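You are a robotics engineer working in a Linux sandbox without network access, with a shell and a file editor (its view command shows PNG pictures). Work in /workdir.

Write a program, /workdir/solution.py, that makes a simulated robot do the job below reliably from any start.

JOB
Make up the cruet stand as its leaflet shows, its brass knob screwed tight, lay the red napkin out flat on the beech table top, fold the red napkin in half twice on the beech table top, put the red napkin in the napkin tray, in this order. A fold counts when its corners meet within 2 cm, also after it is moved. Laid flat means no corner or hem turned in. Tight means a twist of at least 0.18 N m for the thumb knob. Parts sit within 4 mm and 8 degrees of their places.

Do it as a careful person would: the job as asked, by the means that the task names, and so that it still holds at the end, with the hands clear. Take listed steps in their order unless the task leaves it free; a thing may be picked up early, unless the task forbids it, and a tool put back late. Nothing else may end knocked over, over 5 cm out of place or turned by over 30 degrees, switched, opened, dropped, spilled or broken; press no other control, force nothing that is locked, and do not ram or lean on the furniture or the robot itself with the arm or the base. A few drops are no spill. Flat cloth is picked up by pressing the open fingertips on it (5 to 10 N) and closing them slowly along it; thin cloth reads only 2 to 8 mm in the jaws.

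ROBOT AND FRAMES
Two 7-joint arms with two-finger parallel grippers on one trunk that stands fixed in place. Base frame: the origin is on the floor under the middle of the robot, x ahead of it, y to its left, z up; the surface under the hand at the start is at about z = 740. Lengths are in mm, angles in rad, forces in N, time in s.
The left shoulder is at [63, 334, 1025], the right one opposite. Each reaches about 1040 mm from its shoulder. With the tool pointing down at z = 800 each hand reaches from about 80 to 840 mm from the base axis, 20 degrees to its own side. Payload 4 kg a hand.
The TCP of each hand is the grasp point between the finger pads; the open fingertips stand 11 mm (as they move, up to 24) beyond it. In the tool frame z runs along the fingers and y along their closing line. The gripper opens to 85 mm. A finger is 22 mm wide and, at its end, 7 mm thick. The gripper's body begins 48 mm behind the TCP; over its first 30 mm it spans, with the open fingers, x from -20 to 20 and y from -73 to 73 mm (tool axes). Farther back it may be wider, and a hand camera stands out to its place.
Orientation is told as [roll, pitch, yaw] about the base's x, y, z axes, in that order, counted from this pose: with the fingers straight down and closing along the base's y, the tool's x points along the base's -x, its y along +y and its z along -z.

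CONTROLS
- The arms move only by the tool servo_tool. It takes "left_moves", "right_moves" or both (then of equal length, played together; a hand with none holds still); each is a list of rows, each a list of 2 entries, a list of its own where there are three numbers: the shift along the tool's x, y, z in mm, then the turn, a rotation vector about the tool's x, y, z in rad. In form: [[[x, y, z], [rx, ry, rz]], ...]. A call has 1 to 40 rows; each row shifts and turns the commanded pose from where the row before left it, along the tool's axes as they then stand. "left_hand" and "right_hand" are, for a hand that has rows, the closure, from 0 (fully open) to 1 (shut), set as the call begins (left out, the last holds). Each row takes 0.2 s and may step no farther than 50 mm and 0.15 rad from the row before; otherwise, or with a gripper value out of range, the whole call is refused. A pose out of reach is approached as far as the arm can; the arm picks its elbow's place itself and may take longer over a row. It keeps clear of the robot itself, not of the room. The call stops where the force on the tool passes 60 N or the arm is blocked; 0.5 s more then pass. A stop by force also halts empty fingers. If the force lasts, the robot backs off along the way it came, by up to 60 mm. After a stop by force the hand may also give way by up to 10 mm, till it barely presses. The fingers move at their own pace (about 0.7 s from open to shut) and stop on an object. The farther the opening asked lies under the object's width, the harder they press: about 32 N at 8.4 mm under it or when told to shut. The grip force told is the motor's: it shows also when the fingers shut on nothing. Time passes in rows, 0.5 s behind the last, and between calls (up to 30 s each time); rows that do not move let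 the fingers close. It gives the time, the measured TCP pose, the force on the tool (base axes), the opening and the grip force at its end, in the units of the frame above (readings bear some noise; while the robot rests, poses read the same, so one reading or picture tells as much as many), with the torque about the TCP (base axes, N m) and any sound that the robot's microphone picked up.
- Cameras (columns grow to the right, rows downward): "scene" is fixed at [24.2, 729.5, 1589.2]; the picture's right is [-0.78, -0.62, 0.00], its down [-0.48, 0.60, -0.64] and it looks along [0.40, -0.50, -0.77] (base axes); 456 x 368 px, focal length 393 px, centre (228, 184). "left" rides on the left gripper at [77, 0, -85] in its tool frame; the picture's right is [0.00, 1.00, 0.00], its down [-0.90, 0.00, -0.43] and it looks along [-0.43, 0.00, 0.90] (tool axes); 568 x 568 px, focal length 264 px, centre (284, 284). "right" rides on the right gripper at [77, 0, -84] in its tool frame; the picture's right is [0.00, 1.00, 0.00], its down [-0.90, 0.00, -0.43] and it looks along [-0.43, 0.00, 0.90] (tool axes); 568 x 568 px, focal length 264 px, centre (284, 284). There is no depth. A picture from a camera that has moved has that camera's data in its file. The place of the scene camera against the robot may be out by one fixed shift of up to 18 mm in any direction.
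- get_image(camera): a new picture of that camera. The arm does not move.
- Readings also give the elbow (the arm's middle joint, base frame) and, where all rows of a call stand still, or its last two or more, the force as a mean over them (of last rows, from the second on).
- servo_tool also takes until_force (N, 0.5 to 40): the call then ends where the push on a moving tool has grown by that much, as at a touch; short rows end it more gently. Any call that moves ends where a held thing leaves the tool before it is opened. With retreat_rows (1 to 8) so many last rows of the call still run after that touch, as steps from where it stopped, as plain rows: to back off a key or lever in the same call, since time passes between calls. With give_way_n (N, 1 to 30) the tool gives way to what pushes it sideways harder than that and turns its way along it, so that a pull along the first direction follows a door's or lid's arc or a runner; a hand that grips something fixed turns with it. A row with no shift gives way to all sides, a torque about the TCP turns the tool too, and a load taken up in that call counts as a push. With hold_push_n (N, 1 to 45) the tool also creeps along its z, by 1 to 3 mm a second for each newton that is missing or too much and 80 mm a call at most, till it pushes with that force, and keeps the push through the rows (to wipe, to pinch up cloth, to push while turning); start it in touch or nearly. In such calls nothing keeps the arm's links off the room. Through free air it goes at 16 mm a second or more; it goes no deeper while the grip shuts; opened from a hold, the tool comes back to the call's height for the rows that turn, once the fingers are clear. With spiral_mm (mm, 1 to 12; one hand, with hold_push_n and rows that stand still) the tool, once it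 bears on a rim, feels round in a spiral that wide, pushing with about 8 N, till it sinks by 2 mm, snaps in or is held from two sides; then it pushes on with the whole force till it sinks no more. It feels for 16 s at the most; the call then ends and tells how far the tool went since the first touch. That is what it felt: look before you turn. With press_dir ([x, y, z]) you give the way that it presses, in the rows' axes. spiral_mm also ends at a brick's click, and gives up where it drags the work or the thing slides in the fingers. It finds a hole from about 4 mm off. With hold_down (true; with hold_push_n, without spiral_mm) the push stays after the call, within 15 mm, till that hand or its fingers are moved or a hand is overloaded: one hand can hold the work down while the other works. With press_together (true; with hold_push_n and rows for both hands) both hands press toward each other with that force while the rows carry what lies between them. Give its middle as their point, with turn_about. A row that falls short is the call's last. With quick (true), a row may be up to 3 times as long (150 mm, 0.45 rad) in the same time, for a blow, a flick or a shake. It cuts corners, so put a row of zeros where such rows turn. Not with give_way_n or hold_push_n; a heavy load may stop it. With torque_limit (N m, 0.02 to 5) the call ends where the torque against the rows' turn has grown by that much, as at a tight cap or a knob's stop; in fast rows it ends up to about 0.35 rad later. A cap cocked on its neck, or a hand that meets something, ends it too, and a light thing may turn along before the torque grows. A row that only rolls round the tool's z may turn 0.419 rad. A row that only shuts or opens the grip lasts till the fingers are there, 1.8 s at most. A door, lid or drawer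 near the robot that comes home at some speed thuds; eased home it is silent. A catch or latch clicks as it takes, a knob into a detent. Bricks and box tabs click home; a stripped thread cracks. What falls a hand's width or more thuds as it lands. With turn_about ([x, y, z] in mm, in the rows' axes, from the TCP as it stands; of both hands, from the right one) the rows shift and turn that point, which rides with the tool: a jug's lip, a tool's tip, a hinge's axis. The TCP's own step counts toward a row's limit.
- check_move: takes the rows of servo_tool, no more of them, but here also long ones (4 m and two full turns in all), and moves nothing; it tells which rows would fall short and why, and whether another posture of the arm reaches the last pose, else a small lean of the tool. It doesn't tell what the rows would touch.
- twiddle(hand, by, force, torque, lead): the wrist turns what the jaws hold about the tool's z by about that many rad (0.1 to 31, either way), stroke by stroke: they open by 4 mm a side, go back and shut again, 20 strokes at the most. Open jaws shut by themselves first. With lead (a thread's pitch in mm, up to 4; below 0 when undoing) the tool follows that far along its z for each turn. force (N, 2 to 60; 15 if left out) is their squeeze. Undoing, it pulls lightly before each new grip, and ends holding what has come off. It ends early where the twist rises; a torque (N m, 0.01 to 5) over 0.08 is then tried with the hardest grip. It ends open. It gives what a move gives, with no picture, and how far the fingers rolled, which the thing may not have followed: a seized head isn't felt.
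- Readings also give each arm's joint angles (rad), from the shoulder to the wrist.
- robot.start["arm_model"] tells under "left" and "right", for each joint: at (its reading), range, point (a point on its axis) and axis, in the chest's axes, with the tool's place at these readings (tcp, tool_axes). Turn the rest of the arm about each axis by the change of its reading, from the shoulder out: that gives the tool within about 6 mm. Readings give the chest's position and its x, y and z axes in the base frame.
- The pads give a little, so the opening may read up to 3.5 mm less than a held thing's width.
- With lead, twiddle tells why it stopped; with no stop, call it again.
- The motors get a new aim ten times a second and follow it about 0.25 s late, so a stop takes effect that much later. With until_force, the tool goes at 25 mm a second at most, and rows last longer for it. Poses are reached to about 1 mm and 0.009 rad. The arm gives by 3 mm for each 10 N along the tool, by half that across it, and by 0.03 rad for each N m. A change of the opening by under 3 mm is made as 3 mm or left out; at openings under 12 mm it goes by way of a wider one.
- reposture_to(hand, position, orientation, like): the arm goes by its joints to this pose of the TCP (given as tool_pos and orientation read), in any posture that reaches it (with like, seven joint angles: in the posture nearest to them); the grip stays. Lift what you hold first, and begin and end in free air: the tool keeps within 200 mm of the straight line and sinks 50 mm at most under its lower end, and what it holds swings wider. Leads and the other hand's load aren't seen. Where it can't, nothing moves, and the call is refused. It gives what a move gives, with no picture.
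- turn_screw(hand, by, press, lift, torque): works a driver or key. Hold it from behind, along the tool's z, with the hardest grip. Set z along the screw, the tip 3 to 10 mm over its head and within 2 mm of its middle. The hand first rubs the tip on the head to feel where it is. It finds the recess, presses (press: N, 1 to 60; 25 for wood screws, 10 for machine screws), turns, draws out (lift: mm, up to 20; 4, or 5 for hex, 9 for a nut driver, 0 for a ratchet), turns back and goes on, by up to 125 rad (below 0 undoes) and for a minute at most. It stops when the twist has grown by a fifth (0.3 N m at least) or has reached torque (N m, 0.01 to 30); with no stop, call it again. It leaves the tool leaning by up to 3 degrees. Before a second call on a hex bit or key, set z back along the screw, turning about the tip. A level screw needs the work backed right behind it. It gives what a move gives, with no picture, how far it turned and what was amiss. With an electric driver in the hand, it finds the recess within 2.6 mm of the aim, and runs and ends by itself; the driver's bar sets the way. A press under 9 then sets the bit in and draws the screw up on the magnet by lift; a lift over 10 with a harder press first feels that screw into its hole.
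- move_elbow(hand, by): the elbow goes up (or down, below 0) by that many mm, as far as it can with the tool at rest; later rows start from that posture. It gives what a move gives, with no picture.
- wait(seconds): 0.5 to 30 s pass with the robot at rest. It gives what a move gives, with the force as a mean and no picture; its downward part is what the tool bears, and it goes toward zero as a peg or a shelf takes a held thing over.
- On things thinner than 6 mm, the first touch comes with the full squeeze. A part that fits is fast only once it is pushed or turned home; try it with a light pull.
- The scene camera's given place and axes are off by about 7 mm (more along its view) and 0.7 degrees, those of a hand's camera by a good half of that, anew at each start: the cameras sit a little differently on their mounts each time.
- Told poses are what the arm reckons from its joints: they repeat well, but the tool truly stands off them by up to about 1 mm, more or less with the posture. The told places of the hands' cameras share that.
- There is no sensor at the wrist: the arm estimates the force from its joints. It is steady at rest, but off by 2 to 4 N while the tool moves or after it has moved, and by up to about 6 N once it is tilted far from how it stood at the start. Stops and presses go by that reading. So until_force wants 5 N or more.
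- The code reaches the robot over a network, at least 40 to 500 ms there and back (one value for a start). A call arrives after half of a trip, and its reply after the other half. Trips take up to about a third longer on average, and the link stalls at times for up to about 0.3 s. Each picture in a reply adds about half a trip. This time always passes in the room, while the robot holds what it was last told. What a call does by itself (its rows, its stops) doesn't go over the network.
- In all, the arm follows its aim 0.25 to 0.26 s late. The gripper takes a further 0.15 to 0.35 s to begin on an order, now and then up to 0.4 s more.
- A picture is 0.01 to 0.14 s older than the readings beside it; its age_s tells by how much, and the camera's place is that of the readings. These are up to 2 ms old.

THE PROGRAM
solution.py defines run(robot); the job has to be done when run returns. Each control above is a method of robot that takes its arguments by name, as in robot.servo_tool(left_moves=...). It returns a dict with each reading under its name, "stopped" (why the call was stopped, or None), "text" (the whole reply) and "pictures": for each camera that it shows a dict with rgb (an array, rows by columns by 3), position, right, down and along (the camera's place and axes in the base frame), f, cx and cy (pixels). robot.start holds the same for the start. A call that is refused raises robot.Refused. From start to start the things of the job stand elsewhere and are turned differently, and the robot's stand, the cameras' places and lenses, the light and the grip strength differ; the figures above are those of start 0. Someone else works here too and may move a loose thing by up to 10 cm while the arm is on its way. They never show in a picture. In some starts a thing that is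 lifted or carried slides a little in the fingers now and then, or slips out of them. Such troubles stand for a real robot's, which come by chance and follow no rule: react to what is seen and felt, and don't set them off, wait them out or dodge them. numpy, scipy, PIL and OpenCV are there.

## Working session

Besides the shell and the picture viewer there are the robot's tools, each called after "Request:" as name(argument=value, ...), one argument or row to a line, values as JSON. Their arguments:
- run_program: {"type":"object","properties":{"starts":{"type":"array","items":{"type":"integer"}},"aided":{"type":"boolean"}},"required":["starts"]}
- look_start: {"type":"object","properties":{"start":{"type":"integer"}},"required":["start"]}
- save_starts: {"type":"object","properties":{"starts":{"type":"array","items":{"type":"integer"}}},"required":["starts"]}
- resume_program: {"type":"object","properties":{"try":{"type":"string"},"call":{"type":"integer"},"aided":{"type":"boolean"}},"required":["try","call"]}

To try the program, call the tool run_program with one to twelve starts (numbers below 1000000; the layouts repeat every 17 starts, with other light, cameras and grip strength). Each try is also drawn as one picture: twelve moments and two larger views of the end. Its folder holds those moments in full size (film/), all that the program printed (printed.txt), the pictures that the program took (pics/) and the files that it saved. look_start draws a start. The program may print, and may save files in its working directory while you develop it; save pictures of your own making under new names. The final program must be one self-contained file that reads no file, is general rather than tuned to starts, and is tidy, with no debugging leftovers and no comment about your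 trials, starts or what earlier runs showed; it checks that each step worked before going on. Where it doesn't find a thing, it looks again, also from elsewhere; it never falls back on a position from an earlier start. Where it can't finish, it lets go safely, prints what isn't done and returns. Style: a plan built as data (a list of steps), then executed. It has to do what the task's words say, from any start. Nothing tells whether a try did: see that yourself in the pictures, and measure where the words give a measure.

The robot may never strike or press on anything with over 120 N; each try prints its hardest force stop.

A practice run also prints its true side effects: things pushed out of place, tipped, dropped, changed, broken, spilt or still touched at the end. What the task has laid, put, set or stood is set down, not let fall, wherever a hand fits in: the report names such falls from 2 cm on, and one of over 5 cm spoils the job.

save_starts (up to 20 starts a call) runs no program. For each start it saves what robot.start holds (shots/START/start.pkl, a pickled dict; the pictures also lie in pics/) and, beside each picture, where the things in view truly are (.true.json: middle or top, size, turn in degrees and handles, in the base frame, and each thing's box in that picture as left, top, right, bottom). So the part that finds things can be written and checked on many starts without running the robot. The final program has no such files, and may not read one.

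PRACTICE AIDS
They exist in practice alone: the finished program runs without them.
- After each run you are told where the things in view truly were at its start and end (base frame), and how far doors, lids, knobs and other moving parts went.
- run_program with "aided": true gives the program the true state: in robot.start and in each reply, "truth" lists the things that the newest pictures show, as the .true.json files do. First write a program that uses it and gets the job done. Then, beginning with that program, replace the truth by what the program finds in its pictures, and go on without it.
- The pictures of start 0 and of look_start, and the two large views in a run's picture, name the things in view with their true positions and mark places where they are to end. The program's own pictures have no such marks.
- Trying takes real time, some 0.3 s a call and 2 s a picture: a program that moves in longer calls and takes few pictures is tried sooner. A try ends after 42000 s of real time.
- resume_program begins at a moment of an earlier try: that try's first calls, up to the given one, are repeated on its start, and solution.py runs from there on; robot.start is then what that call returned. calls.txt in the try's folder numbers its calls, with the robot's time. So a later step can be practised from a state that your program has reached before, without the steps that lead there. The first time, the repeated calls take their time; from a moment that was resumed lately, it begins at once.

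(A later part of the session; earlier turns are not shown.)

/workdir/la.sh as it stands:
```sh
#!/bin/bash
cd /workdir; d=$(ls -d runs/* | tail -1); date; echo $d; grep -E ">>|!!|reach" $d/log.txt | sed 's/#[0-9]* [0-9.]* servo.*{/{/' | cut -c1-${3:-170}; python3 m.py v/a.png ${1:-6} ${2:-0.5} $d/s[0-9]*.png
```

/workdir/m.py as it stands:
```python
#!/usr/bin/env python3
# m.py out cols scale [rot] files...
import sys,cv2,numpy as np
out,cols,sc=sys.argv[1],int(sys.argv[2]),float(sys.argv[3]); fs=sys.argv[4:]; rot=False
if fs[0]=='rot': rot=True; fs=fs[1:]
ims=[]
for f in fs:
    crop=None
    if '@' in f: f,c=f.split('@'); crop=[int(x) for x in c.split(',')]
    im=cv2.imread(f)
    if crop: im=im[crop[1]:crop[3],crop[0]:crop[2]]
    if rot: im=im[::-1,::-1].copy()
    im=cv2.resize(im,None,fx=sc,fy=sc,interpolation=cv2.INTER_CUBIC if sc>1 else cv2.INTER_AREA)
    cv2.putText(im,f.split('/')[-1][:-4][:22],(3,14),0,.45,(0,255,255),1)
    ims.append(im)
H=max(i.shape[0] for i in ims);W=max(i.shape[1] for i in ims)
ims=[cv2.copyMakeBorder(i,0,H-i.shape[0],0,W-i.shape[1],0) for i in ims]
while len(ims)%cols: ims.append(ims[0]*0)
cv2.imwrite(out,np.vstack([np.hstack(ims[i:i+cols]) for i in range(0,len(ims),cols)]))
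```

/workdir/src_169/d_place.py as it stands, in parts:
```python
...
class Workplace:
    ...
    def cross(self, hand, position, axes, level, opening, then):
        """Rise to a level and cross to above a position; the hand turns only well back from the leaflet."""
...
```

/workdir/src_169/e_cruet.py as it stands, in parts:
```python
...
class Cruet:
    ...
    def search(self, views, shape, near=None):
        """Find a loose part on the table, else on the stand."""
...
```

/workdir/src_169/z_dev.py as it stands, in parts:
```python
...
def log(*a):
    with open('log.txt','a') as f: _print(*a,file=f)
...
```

```bash
cd /workdir && ./la.sh
```

```text
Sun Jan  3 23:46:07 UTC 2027
runs/176_start91
>> began 23:36:32 300.0
>> jut call 6 t 953.3 open 0.52 area 0.477 01 [331, 201, 741] [1, -4, 4] 32 [333, -118, 741] [0, 2, 1]
>>   by [-60.  55.   0.]
>> jut call 16 t 969.0 open 0.51 area 0.473 01 [274, 249, 723] [-5, -4, 12] 32 [307, -68, 741] [-1, 1, 1]
>>   by [3. 0. 0.]
>>   brink 298.0 [273.         221.58330893 741.        ]
>>   c72      #22 01 [274, 249, 723] [-5, -4, 12] 32 [307, -68, 741] [-1, 1, 1] tips [([271, 257, 804], 72.0), ([400, -420, 1068], 85.1)]
>>   c72      #24 01 [274, 249, 723] [-5, -4, 12] 32 [307, -68, 741] [-1, 1, 1] tips [([270, 257, 726], 72.0), ([400, -420, 1068], 85.1)]
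>>   c72      #26 01 [274, 249, 723] [-5, -4, 12] 32 [307, -68, 741] [-1, 1, 1] tips [([270, 205, 726], 72.0), ([400, -420, 1068], 85.1)]
>>   c38      #28 01 [269, 246, 739] [-1, -2, 5] 32 [307, -68, 741] [-1, 1, 1] tips [([271, 217, 737], 38.0), ([400, -420, 1068], 85.1)]
>>   c16      #30 01 [276, 243, 763] [-1, -4, 2] 32 [307, -68, 741] [-1, 1, 1] tips [([280, 223, 743], 16.1), ([400, -420, 1068], 85.1)]
>>   c0       #32 01 [271, 241, 758] [-2, -1, 0] 32 [306, -68, 741] [-1, 1, 1] tips [([280, 227, 746], 2.1), ([400, -420, 1068], 85.1)]
>>   clasped  #47 01 [271, 241, 758] [-1, -1, 0] 32 [306, -66, 741] [-1, 2, 1] tips [([280, 227, 746], 2.1), ([395, 226, 742], 2.8)]
>>   over0.06 #49 01 [276, 222, 791] [-1, -1, 0] 32 [306, -66, 741] [-1, 1, 1] tips [([283, 211, 774], 2.1), ([396, 208, 770], 2.8)]
>>   over0.18 #51 10 [278, 185, 832] [1, 1, 1] 32 [306, -65, 741] [-2, 1, 1] tips [([287, 178, 813], 2.1), ([400, 179, 814], 2.8)]
>>   over0.33 #53 10 [280, 141, 859] [1, 1, 1] 32 [306, -65, 741] [-2, 1, 1] tips [([292, 138, 841], 2.1), ([404, 139, 841], 2.8)]
>>   over0.5  #55 10 [286, 92, 870] [1, 0, 2] 32 [306, -65, 741] [-2, 1, 1] tips [([299, 92, 852], 2.1), ([409, 95, 853], 2.8)]
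>>   over0.7  #57 10 [293, 35, 855] [1, 0, 2] 32 [306, -65, 741] [-2, 1, 1] tips [([305, 38, 837], 2.1), ([416, 34, 834], 2.8)]
>>   over0.87 #60 10 [303, -13, 816] [0, 1, 2] 32 [306, -65, 741] [-3, 1, 1] tips [([314, -8, 798], 2.1), ([419, -23, 771], 2.8)]
>>   releasedright #63 10 [300, -12, 817] [0, 1, 2] 32 [306, -65, 741] [-3, 1, 1] tips [([311, -8, 799], 2.1), ([424, -71, 765], 36.1)]
>>   goal [305.13640077 -63.12200569 741.        ] [309.13640077 -67.12200569 741.        ]
>>   landed   #70 order 3210 [306, -65, 741] [[-3, 0, 0], [-8, 12, 20], [-8, 9, 23]] SPREAD 25 14 tips [([309, -38, 754], 2.1), ([400, -420, 1068], 84.9)]
>>   releasedleft #72 order 3210 [306, -65, 741] [[-3, 0, 1], [-11, -1, 3], [-14, 4, 5]] SPREAD 15 14 tips [([310, -52, 766], 36.1), ([400, -420, 1068], 84.9)]
>>   open     #74 order 1230 [294, -66, 739] [[9, 1, 2], [12, 1, 2], [-2, 4, 4]] SPREAD 14 14 tips [([311, -52, 835], 36.1), ([400, -420, 1068], 84.9)]
>> packet call 78 t 1054.9 open 0.27 area 0.242 order 1230 [294, -66, 739] [[9, 1, 2], [12, 1, 2], [-2, 4, 4]] SPREAD 14 14
>> jut call 83 t 1065.8 open 0.27 area 0.246 order 1230 [294, -66, 739] [[9, 1, 2], [12, 1, 2], [-2, 4, 4]] SPREAD 14 14
>>   by [-18. 160.   0.]
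>> jut call 92 t 1084.6 open 0.26 area 0.247 order 1230 [277, 92, 733] [[9, 1, 5], [12, 1, 5], [-3, 5, 6]] SPREAD 15 15
>>   by [-1.  0.  0.]
>>   brink 297.0 [273.         121.49882499 741.        ]
>>   c72      #97 order 1230 [277, 92, 733] [[9, 1, 5], [12, 1, 5], [-3, 5, 6]] SPREAD 15 15 tips [([401, 419, 1069], 85.1), ([274, 84, 803], 72.0)]
>>   c72      #99 order 1230 [277, 92, 733] [[9, 1, 5], [12, 1, 5], [-3, 5, 6]] SPREAD 15 15 tips [([401, 419, 1069], 85.1), ([274, 85, 726], 72.0)]
>>   c72      #101 order 1230 [277, 92, 733] [[9, 1, 5], [12, 1, 5], [-3, 5, 6]] SPREAD 15 15 tips [([401, 419, 1069], 85.1), ([284, 136, 726], 72.0)]
>>   c38      #103 order 3201 [288, 93, 738] [[-3, 0, 1], [-14, 4, 2], [-12, 0, 3]] SPREAD 14 14 tips [([401, 419, 1069], 85.1), ([282, 125, 737], 38.0)]
>>   c16      #105 order 3021 [290, 96, 750] [[-18, 4, 1], [-4, 0, 1], [-17, 0, 3]] SPREAD 18 18 tips [([401, 419, 1069], 85.1), ([281, 119, 743], 16.1)]
>>   c0       #107 order 3210 [290, 98, 759] [[-4, 0, 1], [-17, 1, 2], [-18, 4, 2]] SPREAD 18 18 tips [([401, 419, 1069], 85.1), ([280, 115, 747], 3.2)]
>>   drag     #109 order 3201 [302, 89, 799] [[-4, 1, 1], [-19, 5, 2], [-17, 2, 3]] SPREAD 19 19 tips [([401, 419, 1069], 85.1), ([290, 106, 787], 2.8)]
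>>   drag     #111 order 3201 [361, 39, 819] [[-4, 0, 1], [-19, 4, 2], [-17, 1, 3]] SPREAD 19 19 tips [([401, 419, 1069], 85.1), ([351, 55, 807], 2.8)]
>>   drag     #113 order 3021 [515, -318, 870] [[-19, 5, 1], [-4, 1, 1], [-17, 2, 3]] SPREAD 19 19 tips [([401, 419, 1069], 85.1), ([503, -305, 854], 2.8)]
>>   drag     #115 order 3021 [475, -378, 854] [[-18, 5, 1], [-4, 1, 1], [-16, 3, 4]] SPREAD 18 18 tips [([401, 419, 1069], 85.1), ([464, -365, 839], 2.8)]
>>   drag     #117 order 3021 [431, -414, 810] [[-19, 5, 1], [-4, 1, 1], [-17, 3, 4]] SPREAD 19 19 tips [([401, 419, 1069], 85.1), ([419, -403, 793], 2.8)]
>>   drag     #119 order 0321 [390, -426, 778] [[18, -5, 0], [14, -4, 1], [1, -2, 3]] SPREAD 18 18 tips [([401, 419, 1069], 85.1), ([396, -423, 759], 3.2)]
>>   releasedright #121 order 3021 [403, -456, 758] [[-19, 8, 1], [-4, 1, 2], [-17, 3, 3]] SPREAD 20 20 tips [([401, 419, 1069], 85.1), ([394, -436, 762], 36.1)]
>> stowed call 125 t 1130.4 open 0.27 area 0.245 order 1230 [386, -457, 746] [[11, -1, 0], [13, -2, 0], [-1, 5, 5]] SPREAD 16 15
>>   size [159. 168.] 0.98
```

View /workdir/v/a.png

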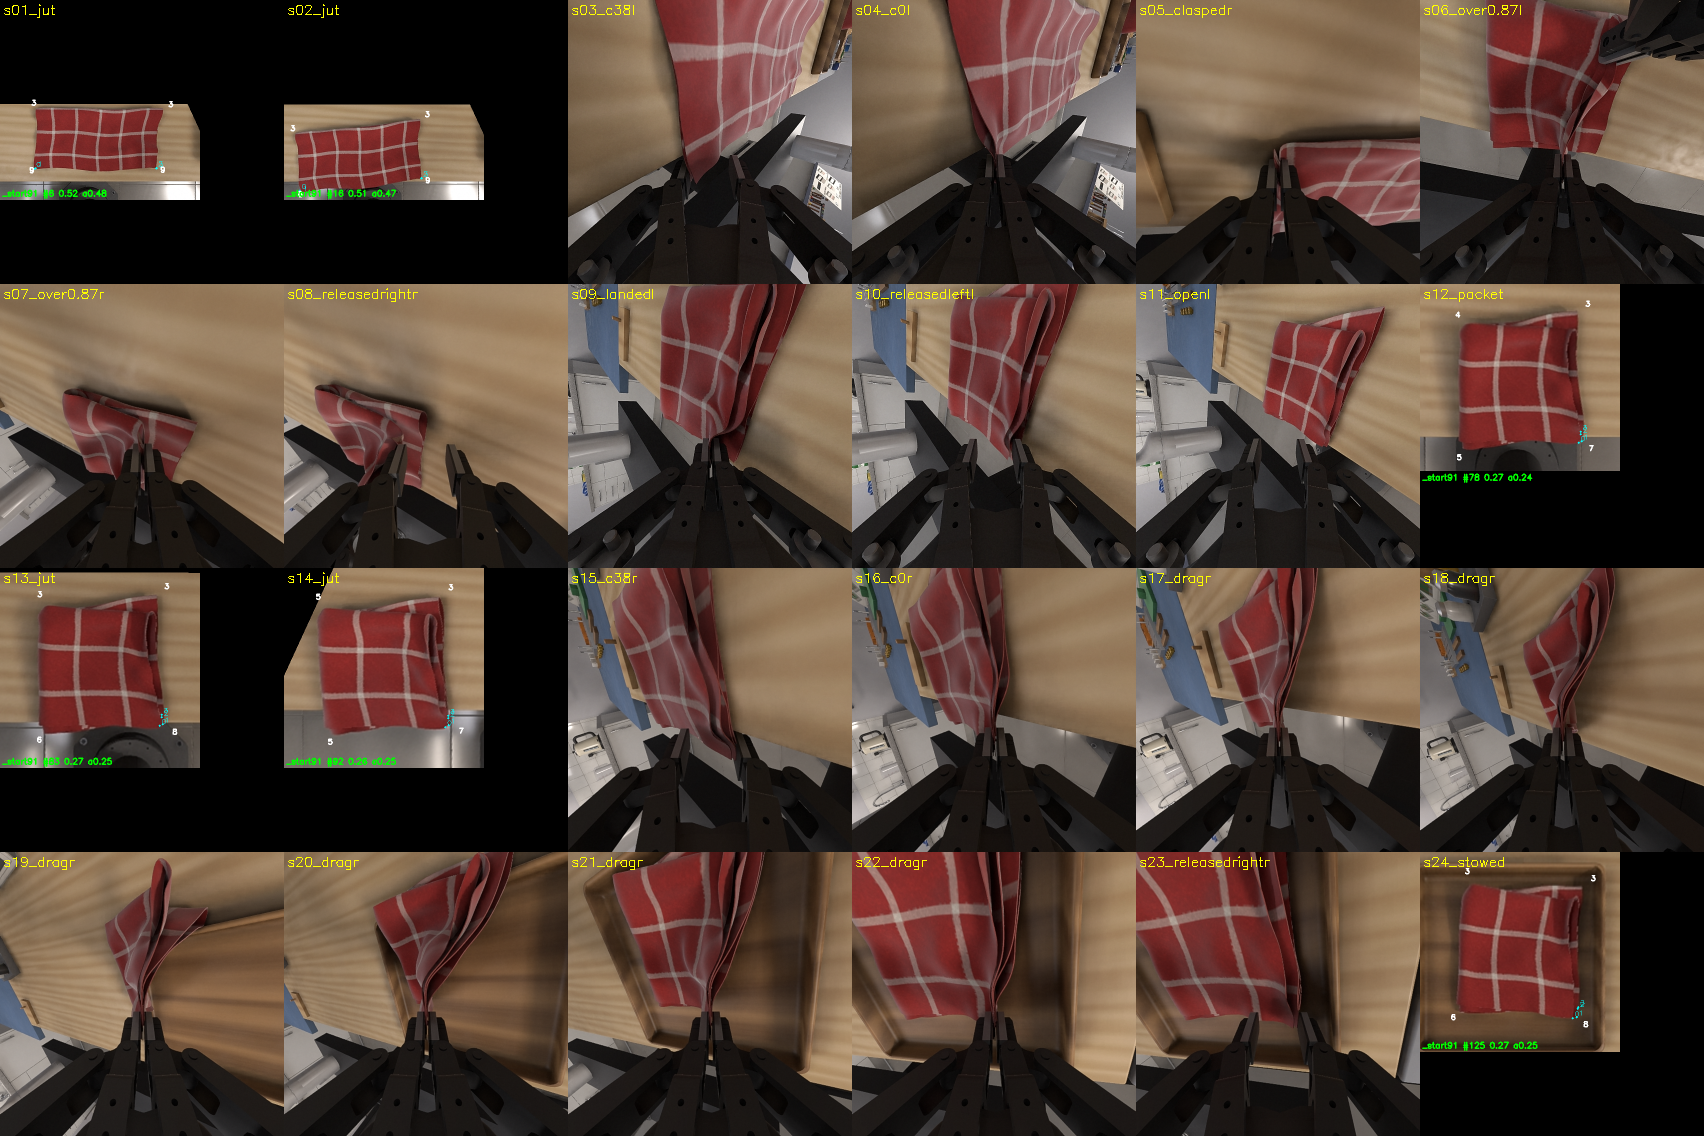

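```bash
cd /workdir && rm -rf src_176 && cp -r src src_176; for s in 91 92 93 94 95 96 98 99 100 101 102; do echo -n "$s: "; grep -E ">> look|flaws|== flat" runs/169_start$s/log.txt | awk '/look/{printf "%s/%s", $8,$10} /flaws/{printf "f%s%s ",$3,($4=="True"?"L":"")} /== flat/{printf "| "}'; echo; done; python3 m.py v/a.png 7 0.6 $(for s in 92 94 95 98; do ls runs/169_start$s/s*look.png | sed -n 2,8p; done)
```

```text
91: 0.32/0.288f0 0.62/0.58f0 0.95/0.922f0 | 0.97/0.917f1 0.89/0.854f0L 1.0/0.964f0 | 1.0/0.975f0 | 0.29/0.271f0 0.48/0.447f0 
92: 0.32/0.268f0 0.42/0.365f0 0.62/0.577f0 0.86/0.82f0 0.96/0.911f1 0.91/0.867f0L 0.97/0.926f1 0.96/0.906f0L 0.99/0.939f0 | 
93: 0.32/0.297f0 0.46/0.427f0 0.57/0.514f0 0.93/0.897f0 0.97/0.93f1 0.89/0.851f0L 0.97/0.934f0 | 0.44/0.399f0 0.46/0.433f0 | | | | | | | | | | | | | | | | | | | | | | | | | 
94: 0.32/0.25f0 0.48/0.445f0 0.6/0.549f0 0.97/0.93f1 0.93/0.9f2L 0.98/0.944f1 0.95/0.916f2L 0.97/0.947f1 0.95/0.916f1L 0.9/0.855f0 
95: 0.32/0.284f0 0.47/0.432f0 0.64/0.597f0 0.96/0.926f1 0.94/0.9f0L 0.98/0.936f0 | 0.29/0.248f0 0.24/0.219f0 0.29/0.273f0 0.27/0.24f0 
96: 0.32/0.287f0 0.36/0.319f0 0.7/0.672f0 0.63/0.6f0 0.96/0.933f0 | 0.81/0.767f0 0.96/0.938f0 | 0.53/0.496f0 0.43/0.408f0 
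98: 0.32/0.28f0 0.53/0.488f0 0.61/0.574f0 0.96/0.909f2 0.9/0.866f0L 0.97/0.938f0 | 0.28/0.203f0 0.29/0.266f0 0.42/0.377f0 0.47/0.436f0 0.8/0.763f0 
99: 0.32/0.232f0 0.48/0.432f0 0.66/0.617f0 0.77/0.736f0 0.77/0.74f0 0.54/0.498f0 0.98/0.939f1 0.96/0.925f0L | 0.26/0.244f0 0.51/0.484f0 0.5/0.473f0 
100: 0.31/0.295f0 0.47/0.437f0 0.61/0.571f0 0.9/0.853f0 0.94/0.901f2 0.9/0.852f0L 0.89/0.847f0 0.96/0.917f1 0.94/0.902f1L 0.9/0.852f0 0.98/0.94f1 
101: 0.31/0.261f0 0.43/0.397f0 0.6/0.566f0 0.91/0.874f0 0.96/0.92f1 0.94/0.907f1L 0.97/0.95f1 0.92/0.9f2L 0.92/0.894f1 0.87/0.836f0L 0.62/0.592f0 0.88/0.846f0 
102: 0.32/0.275f0 0.52/0.476f0 0.5/0.453f0 0.91/0.867f0 0.91/0.876f0 0.94/0.909f0 0.94/0.898f1 0.89/0.852f0L 0.84/0.793f0 0.93/0.888f2 0.91/0.875f0L 0.89/0.834f0 0.95/0.922f3 
```

View /workdir/v/a.png

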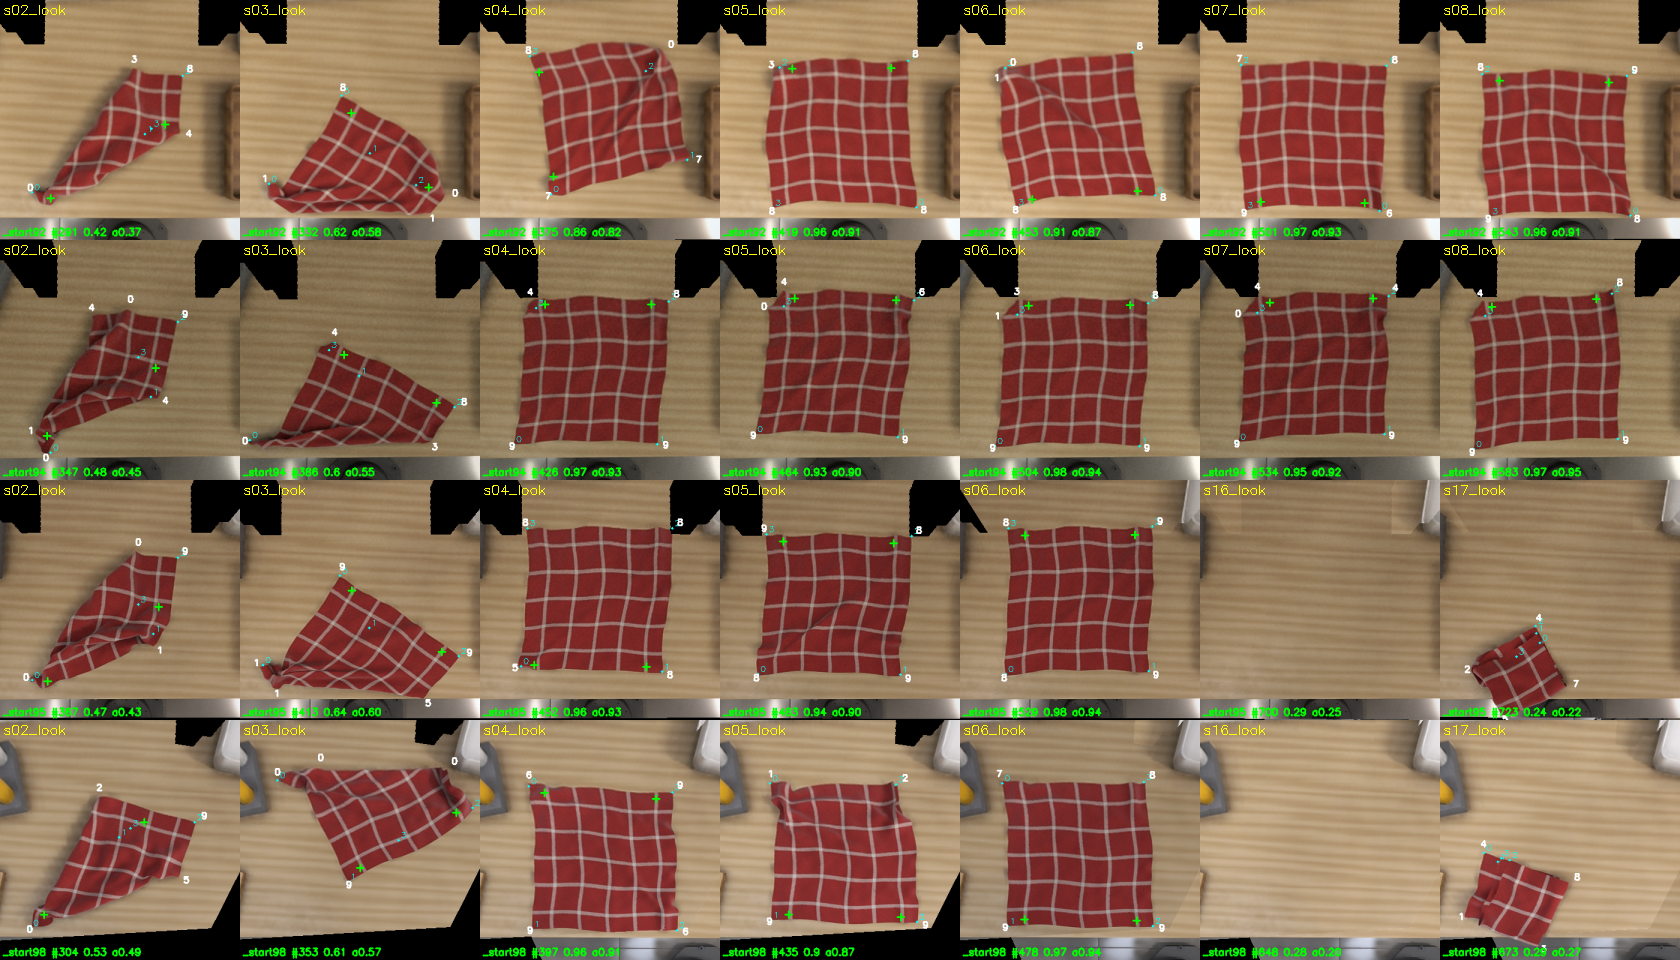

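```bash
cd /workdir && cat > ears.py <<'EOF'
import re,glob,sys,numpy as np,ast
rows=[]
for f in sorted(glob.glob(f'/workdir/runs/{sys.argv[1]}_*/log.txt')):
    C=None;cur={}
    for l in open(f):
        m=re.search(r'pic \w+ (\[\[.*\]\])',l)
        if m: C=np.array(ast.literal_eval(m.group(1)))
        m=re.match(r'>>   (pinched|taut\d+|laid|unpinched) +#(\d+).*tips (.*)',l)
        if m:
            t=ast.literal_eval(m.group(3)); k=m.group(1)[:4]
            if k=='pinc': cur={}
            cur[k]=(C,[np.array(a[0],float) for a in t],[a[1] for a in t],m.group(1),m.group(2))
            if k=='unpi' and 'taut' in cur and 'laid' in cur and int(cur['taut'][3][4:])<262:
                for h,s in((0,1),(1,-1)):
                    C,T=cur['taut'][:2]; i=np.linalg.norm(C-T[h],axis=1).argmin(); o=[]
                    for k in('pinc','taut','laid','unpi'):
                        C,T,W=cur[k][:3]; out=(T[0]-T[1])*[1,1,0]; out*=s/np.linalg.norm(out); fw=np.cross(out,[0,0,1])
                        ref=cur['laid'] if k!='pinc' else cur[k]
                        fold=np.ptp(cur['laid'][0][:,0])<100
                        fw*=np.sign(fw@(ref[1][h]-ref[0].mean(0)) if not(fold and k!='pinc') else -fw[0])
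                        d=C[i]-T[h]; o.append('%3d %3d %3d'%(d@out,d@fw,d[2]))
                    rows.append((int(o[3].split()[0]),f.split('/')[3][-3:],cur['taut'][4],'LR'[h],'F' if fold else ' ',cur['taut'][3][4:],cur['taut'][2][h],' | '.join(o)))
for r in sorted(rows): print(*r[1:])
EOF
python3 ears.py 169
```

```text
t99 374 R   231 1.7  19 -16  -3 |   5 -31 -60 | -24 -82  -3 | -41 -79  -1
102 447 L   231 2.1  13  13  -1 |   4  12 -13 |  -9  11  -5 | -37  10  -2
t92 352 R   229 2.4 -13 -13  -2 | -10 -11  -8 | -11 -11  -3 | -37 -10  -2
102 608 L   235 3.3  -9  19  -6 |  -9  19  -7 | -11  19  -4 | -31   5  -2
t99 494 L   259 2.7 -20  47  -3 |  16   0 -57 |  15 -33  -4 | -24 -34  -3
101 653 L   180 2.0  38  -8  -1 | -10  -8 -39 |   4 -37  -3 | -23 -37   2
t94 561 R   229 1.4  -4  25  15 |  -1  25  15 |  -1  25  16 | -20  26  11
t92 478 R   248 1.9   0  21   0 |   1  20   0 |   0  21   0 | -19  21  -1
101 533 L   200 10.8  -2 -15  16 |   3 -18  12 |  -3 -16  15 | -17 -13   9
t91 314 L   252 2.1  25  41   1 |  15  37 -27 |  22  45   0 | -16  54  -1
t96 614 R F 239 2.0  11  24 -10 |   0 -23 -23 |   9 -29  -7 | -14 -31  -1
101 354 R   178 2.0  18   7  -5 |   6  -7 -49 |  -9 -14  -3 | -13  -1   2
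t99 374 L   231 3.1  14  -9 -14 |  12  -6 -16 |  13 -10  -7 | -13 -17  -4
t96 668 R F 249 1.5  -2 -168   0 |  18 -51 -112 |  14 -161  -2 | -11 -160   0
102 528 L   233 1.5  18   5  -1 |  10  -6 -23 |  18   4  -4 |  -9   6  -1
100 528 L   228 1.9  24 -10  -2 |  11  -3 -28 |  21  -9  -3 |  -3 -17  -1
100 606 L   229 1.9  -3 -10  -1 | -11  35 -22 |  -2  30  -3 |  -3  30   0
102 652 R   233 2.1   0  -7   9 |   0  -6   9 |   1  -7   9 |  -3   3  -1
t98 761 R   227 2.1   0 -21  -1 |   0 -25  -9 |   0 -22  -2 |  -2 -20   0
t93 431 L   246 1.6  14  13   0 |  12  15 -11 |  11   4  -6 |   0   2   2
t93 626 L   260 0.8  -5   5  -3 |   2  11 -55 |  11 -14  -3 |   2 -13  -1
101 464 L   213 2.0  12 -10  -2 | -19  -7 -12 |   0 -24  -2 |   3 -22  -1
t94 650 L   214 2.5   0   0  -2 |   0   0  -1 |   0  -1  -2 |   3  -9  -2
102 770 R   227 2.1  13  21  -1 |   6  23 -13 |  13  22  -3 |   6  34  -1
t94 404 L   213 2.2  12  -4  -2 | -11  -1 -20 |   2  -2  -3 |   8  -4  -1
t94 482 L   213 2.2   1 -15  -2 |   3 -14  -8 |   2 -15  -2 |   8 -17  -1
t96 462 L   230 2.0  15  14  -1 |   5  16 -16 |  15  15  -4 |   8  20  -1
t99 455 L   219 2.4  18  73  -7 |  -1  66 -40 |   6  74 -13 |   8  63 -22
102 729 R   231 2.1  -1   9  -2 |  -6  15 -11 |  -1  12  -4 |   9  15  -2
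t93 626 R   260 3.6  -1 -34  14 |   0 -34  13 |   0 -35  14 |  11 -12  -1
t96 668 L F 249 2.0  41 -112   6 |  33 -44 -73 |  36 -100   1 |  12 -114   4
t99 533 R   231 1.7  17  -1  -1 |  24 -16  -6 |  26 -14  -3 |  12  -5  -1
t98 371 L   231 2.1  14  11  -1 |   1  11 -16 |  15  10  -3 |  13  15   1
t92 397 L   215 1.9  15  14  -1 |  -4  14 -16 |  12  16  -2 |  14  16  -1
102 652 L   233 1.5  12  14  -1 |  -1  18 -17 |  15  21  -2 |  15  37   5
102 485 R   228 2.1  11  21  -1 |   9  23  -9 |  12  22  -5 |  16  19  -1
t91 520 R F 233 2.1  16  16  -1 |   2 -16 -17 |  14 -16  -2 |  16 -16   0
t92 478 L   248 1.9  13  13  -1 |  -7  13 -12 |  11  15  -3 |  16  20  -1
t98 497 R F 231 2.1  14  13  -1 |   4 -11 -16 |  14 -12  -3 |  16 -15   1
100 488 L   212 1.9  11  29   8 |  20  17   1 |  14  24   9 |  17  31   4
102 485 L   228 2.1  16  16   0 |   9  16 -14 |  15  16  -2 |  17  19   0
t96 504 R   217 2.0  13  14   0 |   5 -13 -16 |  16 -13  -1 |  17  -7   0
t96 560 L   231 2.0   9  22  -1 |  11  23  -1 |  10  21  -1 |  17  25   4
100 403 R   229 1.9  14  13  -1 |   5  12 -17 |  16  14  -3 |  18  14   0
102 408 R   218 1.5  15  -3  -2 |   6  -7 -15 |  14  -4  -3 |  18   0   0
t91 444 R   231 2.1  14  12  -2 |   5  11 -16 |  15  12  -3 |  18  14  -1
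t93 501 R   230 2.0  15  12  -1 |   7  13 -16 |  15  12  -4 |  18  15  -1
t96 422 R   249 2.4  -5 123   1 | -28  42 -88 |  25 -20  14 |  18 -16  -1
t98 761 L   227 2.3  16 -35  -1 |  11 -31 -15 |  18 -32   6 |  18 -38   4
102 729 L   231 2.1  12  14  -1 |   3  11 -15 |  14   8  -1 |  19  11   5
t92 563 L   231 1.9  14  12  -1 |   0  11 -16 |  14  12  -3 |  19  13  -1
t92 611 L F 232 1.9  14  20  -2 |   3 -20 -17 |  15 -20  -4 |  19 -20  -1
t94 482 R   213 2.2  14   4  -3 |   8   5 -17 |  13   1  -4 |  19   8  -2
t94 650 R   214 2.2  14  14  -3 |   5  15 -15 |  16  13  -2 |  19  12  -1
t95 505 L   228 2.0  15  11   0 |   5  11 -15 |  15  12  -4 |  19  12   1
t95 505 R   228 2.0  15  15  -1 |   4  13 -16 |  15  15  -3 |  19  15   0
t98 452 L   231 2.1  15  10  -1 |   2  10 -17 |  16   9  -4 |  19  11   0
100 403 L   229 1.9  16  12  -1 |   5  12 -16 |  16  12  -3 |  20  14  -1
100 647 R   212 1.9  13  14  -1 |   8  15 -14 |  15  13  -4 |  20  16  -1
101 393 R   228 2.0  14  11  -1 |   9  11 -14 |  15  12  -3 |  20  13   0
101 464 R   213 2.0  13  10  -2 |   2  11 -16 |  15  11  -2 |  20  11   0
102 447 R   231 2.1  14  15  -1 |   0  16 -16 |  14  17  -3 |  20  15  -1
t91 719 R   199 1.6  14   0  -1 |   2  -6 -15 |  16  -6  -2 |  20   1  -1
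t92 611 R F 232 1.9  13  10  -1 |   2  -8 -17 |  15  -9  -3 |  20 -11   2
t93 501 L   230 2.0  14  14  -1 |  14  15  -7 |  12  16  -2 |  20  16  -1
t94 404 R   213 2.2  16  11  -2 |   7  12 -17 |  15  11  -4 |  20  12  -2
t95 430 L   228 2.0  15  12   0 |   6  10 -16 |  15  13  -2 |  20  13   2
t95 430 R   228 2.0  12  11  -1 |   6  12 -15 |  14   9  -4 |  20  12   0
t95 549 L F 229 2.0  15  12  -1 |   5 -11 -15 |  14 -12  -2 |  20 -11   3
t98 452 R   231 2.1  12  10  -1 |   6   9 -15 |  14  10  -4 |  20  10   0
t98 497 L F 231 2.1  12  13  -1 |   9 -16 -11 |  12 -16  -4 |  20 -18   4
t99 414 R   198 2.0  15  14   0 |   4  12 -16 |  13  13  -3 |  20  16  -1
t99 533 L   231 1.7  13  -2  -2 |   5  -2 -16 |  12  -4  -3 |  20  -1  -1
t99 604 L F 230 2.0  14  13  -1 |   6 -14 -13 |  13 -14  -3 |  20 -15  -1
100 362 L   229 1.9  15  12  -1 |   4  11 -16 |  16  13  -4 |  21  13  -1
100 362 R   229 1.9  14  11  -1 |  11  12 -11 |  15  10  -3 |  21  11  -1
100 606 R   229 1.9  14   8  -2 |   2   8 -16 |  15  10  -3 |  21  10  -1
100 647 L   212 1.9  11  -1  -2 | -12   2 -20 |  14  -2  -3 |  21  -3  -2
102 770 L   227 2.1  13   7  -1 |   7  10 -11 |  13  10  -2 |  21  10   1
t93 391 L   214 2.0  15  14  -1 |   4  13 -16 |  15  14  -4 |  21  14  -1
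t95 549 R F 229 2.0  14  11  -1 |   7 -12 -15 |  15 -12  -1 |  21 -13   1
t99 604 R F 230 2.0  14  11  -1 |  17  -1 -13 |  15 -13  -1 |  21 -13   3
100 528 R   228 1.9  13  13  -1 |   8  13 -13 |  14  13  -4 |  22  14  -1
101 354 L   178 2.0  14   5  -2 |  11   3 -18 |  13   4  -5 |  22   5  -2
101 653 R   180 1.5  21   7  -1 |  18   8  -9 |  21   7  -3 |  22  14   0
102 528 R   233 2.1  13  11  -2 |   5  13 -14 |  14  13  -4 |  22  15   0
t91 444 L   231 2.1  14  11  -1 |   5  13 -15 |  14  13  -3 |  22  14   0
t92 563 R   231 1.9  15  13  -1 |   4  11 -17 |  14  13  -3 |  22  15  -1
t93 431 R   246 2.0  15  11  -1 |   7  12 -14 |  16  12  -2 |  23  13   0
t96 560 R   231 2.0  16   9  -1 |  10  10 -13 |  13  10  -5 |  23   9   2
t99 455 R   219 2.0  16  11  -1 |   3  12 -16 |  14  12  -3 |  23  11  -1
t93 391 R   214 1.6  12  10  -2 |   7  11 -11 |   3  16  -5 |  24  15  -1
t94 561 L   229 2.2  20 -15   0 |  -7 -16 -18 |  15 -19  -3 |  25 -19  -2
t91 520 L F 233 2.1  13  12  -1 |   3 -11 -15 |  13 -12  -4 |  26  -9  -2
101 393 L   228 2.0  10  16  -2 |  10  15 -10 |  15   8  -2 |  28   8  -2
t92 352 L   229 1.9  15  13  -1 |   0  12 -17 |  14  11  -4 |  30  12  -2
t96 422 L   249 2.0  13  11  -1 |   4  10 -15 |  14  12  -4 |  30  13   0
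t96 614 L F 239 2.0  14  14   0 |   7 -13 -14 |  14 -13  -2 |  31 -15   0
t98 720 R   247 2.3  14 -22  -3 |   7 -26 -12 |  12 -24  -4 |  31 -24  -2
102 408 L   218 9.9  12  13   0 |  10  14   0 |  10  14  -1 |  32  15  -2
t98 371 R   231 2.1  14  18  -1 |  11  17  -7 |  12  17  -4 |  32  18   0
t96 504 L   217 2.0  23   5 -11 |   8 -18 -23 |  24 -18   8 |  33 -11  -3
101 533 R   200 2.0   5  13  -2 |   9  11 -27 |  27   9  -3 |  35   5  -2
t98 720 L   247 2.3 -56   6  -3 |  -3  58 -65 |  46  -5   1 |  35 -20  -2
t91 314 R   252 2.1  16  12  -1 |   2  12 -17 |  17  11  -2 |  36  10  -2
t92 397 R   215 1.9  28  19  -2 |  14  18 -27 |  27  19  -2 |  36  12  -2
102 608 R   235 2.1  12  11  -1 |  12  12  -8 |  14  19  -4 |  37  16  -2
t96 462 R   230 2.0  14  10  -2 |  10   9 -13 |  12  12  -3 |  37  10  -1
t99 494 R   259 2.0  63 -68  -1 |  43 -32 -49 |  45 -85  -4 |  38 -69  -2
t91 719 L   199 1.6   9  -4  -4 |   7  26  -6 |  32   1  -3 |  39 -12  12
100 488 R   212 2.7  23 -10  -1 |  12  -7 -25 |  25  -8  -5 |  41  -1  -2
t99 414 L   198 2.0 -13  48  16 | -13  49   0 |  20  53   4 |  51  54  -6
```

```bash
cd /workdir && grep -n "STEP fold1" runs/169_start93/log.txt; awk '/STEP fold1/{f=1} f' runs/169_start93/log.txt | grep -E ">>|!!|left the" | head -24 | cut -c1-200; awk '/^#63[0-9] |^#6[4-7][0-9] /' runs/169_start93/log.txt | sed -E 's/ q\[[^]]*\]//g; s/\[-?[0-9.]+, -?[0-9.]+, -?[0-9]\.[0-9]+\] F/F/g' | cut -c1-190 | sed -n 12,50p
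```

```text
573:== STEP fold1 523
>>   pinched  #538 [[416, 223, 741], [415, -93, 741], [730, -78, 741], [729, 180, 741]] tips [([720, 164, 742], 2.0), ([715, -56, 750], 2.0)]
>>   ear left 8.0
>>   ear right 13.5
!! FAILED fold1 543 the napkin is not in the right hand
>> == fold1: False call 560 real 30 min
>> look call 563 t 1192.2 open 0.44 area 0.399 [[616, 115, 746], [597, 34, 741], [604, 90, 760], [457, 227, 741]]
>>   flaws 0 False [0, 0, 25, 21, 0]
>>   pinched  #579 [[614, 118, 744], [595, 27, 741], [607, 87, 757], [446, 210, 743]] tips [([441, 207, 754], 8.4), ([587, -21, 742], 2.8)]
>>   taut276  #584 [[549, 86, 861], [604, -73, 1034], [635, 16, 964], [578, 201, 1063]] tips [([576, 205, 1075], 3.6), ([575, -72, 1075], 2.8)]
>>   laid     #595 [[592, 93, 747], [458, -72, 740], [582, 16, 741], [426, 197, 740]] tips [([431, 198, 744], 3.6), ([431, -70, 744], 2.8)]
>>   unpinched #600 [[591, 94, 747], [455, -74, 741], [579, 20, 741], [425, 207, 741]] tips [([429, 225, 741], 52.4), ([430, -95, 743], 52.4)]
>> look call 607 t 1257.8 open 0.46 area 0.433 [[592, 95, 746], [454, -67, 753], [580, 16, 741], [425, 205, 741]]
>>   flaws 0 False [8, 24, 7, 6, 34, 9, 0]
>>   pinched  #621 [[589, 92, 747], [468, -62, 768], [579, 3, 741], [417, 178, 741]] tips [([422, 184, 744], 0.8), ([434, -65, 754], 3.6)]
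>>   taut260  #626 [[651, 42, 912], [609, -66, 1088], [641, -18, 970], [565, 197, 1020]] tips [([576, 194, 1075], 0.8), ([574, -66, 1075], 3.6)]
>>   laid     #637 [[616, 72, 744], [466, -62, 759], [585, 0, 741], [447, 201, 741]] tips [([432, 190, 744], 0.8), ([431, -61, 745], 3.6)]
>>   unpinched #642 [[612, 73, 744], [441, -99, 742], [579, 11, 741], [444, 219, 742]] tips [([430, 217, 743], 53.2), ([429, -87, 743], 52.8)]
!! FAILED flat 655 the napkin was not found
>> == flat: False call 664 real 37 min
!! FAILED flat 673 the napkin was not found
>> == flat: False call 682 real 38 min
!! FAILED flat 691 the napkin was not found
>> == flat: False call 700 real 38 min
!! FAILED flat 709 the napkin was not found
#641 1308.2 servo L3 [429.8, 216.8, 762.4] F[1, -3, 2] w53.2 g0.1 R3 [429.4, -87.3, 762.5] F[0, 5, 3] w52.8 g1.9  [6s] 
#642   pic scene [[612.0, 73.0, 744.0], [441.0, -99.0, 742.0], [579.0, 11.0, 741.0], [444.0, 219.0, 742.0]] 0.46
#643 1309.3 servo L2 [429.1, 217.9, 831.4] F[-1, 0, -1] w52.0 g0.0 R2 [429.2, -87.5, 831.1] F[1, 3, -3] w52.4 g0.7  [4s] 
#644 1311.0 servo L2 [428.3, 237.5, 908.7] F[0, 1, -1] w52.4 g0.0 R2 [430.0, -106.9, 907.8] F[0, 3, -2] w52.4 g0.1  [6s] 
#645 1312.5 servo L4 [428.2, 368.0, 948.7] F[-1, 0, 0] w52.4 g0.1 R4 [429.8, -237.1, 948.8] F[2, 4, 1] w52.4 g0.1  [3s] 
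#646 1316.8 servo L19 [398.5, 420.3, 1078.9] F[-1, 1, -1] w85.2 g0.1  [3s] 
#647 1322.7 servo R23 [574.9, 65.4, 1038.8] F[0, 1, -2] w85.2 g0.1  [4s] 
#648   pic right [[357.0, -154.0, 3.0], [563.0, -279.0, 13.0], [304.0, -333.0, 7.0], [185.0, -224.0, 20.0]] 0.42
#649 1325.5 servo R6 [695.5, -153.0, 1058.5] F[1, 2, -2] w85.2 g0.1  [2s] 
#650 1327.0 servo R1 [695.0, -156.2, 1060.1] F[0, 2, -2] w85.2 g0.0  [1s] 
#651   pic right [[357.0, -154.0, 3.0], [563.0, -279.0, 13.0], [304.0, -333.0, 7.0], [185.0, -224.0, 20.0]] 0.42
#652 1329.4 servo R4 [515.6, -154.4, 1060.4] F[1, 4, -1] w85.2 g0.0  [2s] 
#653   pic right [[357.0, -154.0, 3.0], [563.0, -279.0, 13.0], [304.0, -333.0, 7.0], [185.0, -224.0, 20.0]] 0.42
#654 1332.0 servo R8 [576.2, 184.6, 1060.4] F[0, 1, -3] w85.2 g0.0  [2s] 
#655   pic right [[357.0, -154.0, 3.0], [563.0, -279.0, 13.0], [304.0, -333.0, 7.0], [185.0, -224.0, 20.0]] 0.42
#656 1333.6 servo L3 [398.6, 420.6, 1077.8] F[-2, 0, 0] w85.2 g0.0 R3 [576.4, 184.7, 1060.8] F[1, 2, -1] w85.2 g0.0  [1s] 
#657 1335.0 servo L1 [398.6, 420.6, 1077.9] F[-2, 0, 0] w50.4 g0.1 R1 [576.4, 184.7, 1060.8] F[1, 2, -1] w50.4 g0.1  [1s] 
#658 1335.9 servo L2 [398.8, 420.0, 1138.0] F[-2, 1, -2] w50.4 g0.0 R2 [576.8, 183.1, 1121.3] F[0, 2, -3] w50.4 g0.1  [1s] 
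#659 1336.7 servo L1 [386.6, 436.3, 1137.7] F[0, 1, -1] w50.4 g0.1 R1 [588.1, 167.5, 1120.4] F[1, 3, -2] w50.4 g0.1  [1s] 
#660 1338.2 servo L3 [373.5, 562.4, 1138.9] F[0, -1, -2] w50.4 g0.0 R3 [600.2, 40.7, 1121.0] F[1, 2, -3] w50.4 g0.1  [1s] 
#661 1338.9 servo L1 [373.7, 562.1, 1138.9] F[0, 0, -1] w50.4 g0.0  [0s] 
#662 1340.2 servo L1 [374.6, 562.6, 1138.9] F[0, 0, -2] w85.2 g0.1  [1s] 
#663 1340.9 servo R1 [600.3, 41.0, 1120.9] F[2, 2, -3] w50.4 g0.2  [1s] 
#664 1343.2 servo R5 [599.7, 41.0, 1121.8] F[0, 0, -1] w85.2 g0.1  [2s] 
#665 1344.5 servo L4 [399.6, 419.2, 1080.0] F[-2, 0, 0] w85.2 g0.1  [1s] 
#666 1346.1 servo R5 [575.1, 64.5, 1041.1] F[0, 3, 0] w85.2 g0.0  [1s] 
#667   pic right [[357.0, -154.0, 3.0], [563.0, -279.0, 13.0], [304.0, -333.0, 7.0], [185.0, -224.0, 20.0]] 0.42
#668 1348.9 servo R6 [695.3, -154.4, 1061.0] F[0, 1, -2] w85.2 g0.1  [2s] 
#669   pic right [[357.0, -154.0, 3.0], [563.0, -279.0, 13.0], [304.0, -333.0, 7.0], [185.0, -224.0, 20.0]] 0.42
#670 1351.3 servo R4 [515.5, -154.9, 1060.4] F[0, 2, -3] w85.2 g0.0  [1s] 
#671   pic right [[357.0, -154.0, 3.0], [563.0, -279.0, 13.0], [304.0, -333.0, 7.0], [185.0, -224.0, 20.0]] 0.42
#672 1354.0 servo R8 [576.3, 184.9, 1061.0] F[1, 2, -2] w85.2 g0.1  [2s] 
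#673   pic right [[357.0, -154.0, 3.0], [563.0, -279.0, 13.0], [304.0, -333.0, 7.0], [185.0, -224.0, 20.0]] 0.42
#674 1355.6 servo L3 [399.7, 419.6, 1080.3] F[-2, 2, 0] w85.2 g0.1 R3 [576.3, 184.8, 1060.8] F[1, 3, -3] w85.2 g0.1  [1s] 
#675 1357.0 servo L1 [399.7, 419.6, 1080.3] F[-2, 2, 0] w50.4 g0.2 R1 [576.3, 184.8, 1060.8] F[1, 3, -3] w50.4 g0.1  [1s] 
#676 1358.7 servo L2 [399.6, 419.6, 1140.4] F[-2, 1, -2] w50.4 g0.1 R2 [576.4, 183.4, 1121.1] F[2, 2, -2] w50.4 g0.0  [1s] 
#677 1360.2 servo L1 [387.6, 435.3, 1141.0] F[-2, 0, -1] w50.4 g0.0 R1 [588.9, 167.7, 1121.6] F[0, 3, -2] w50.4 g0.0  [1s] 
#678 1362.1 servo L3 [375.9, 560.5, 1141.3] F[-2, 2, 0] w50.4 g0.1 R3 [600.7, 41.4, 1120.4] F[1, 2, -1] w50.4 g0.1  [1s] 
#679 1362.8 servo L1 [375.9, 560.5, 1141.3] F[-2, 2, 0] w50.4 g0.1  [1s] 
```

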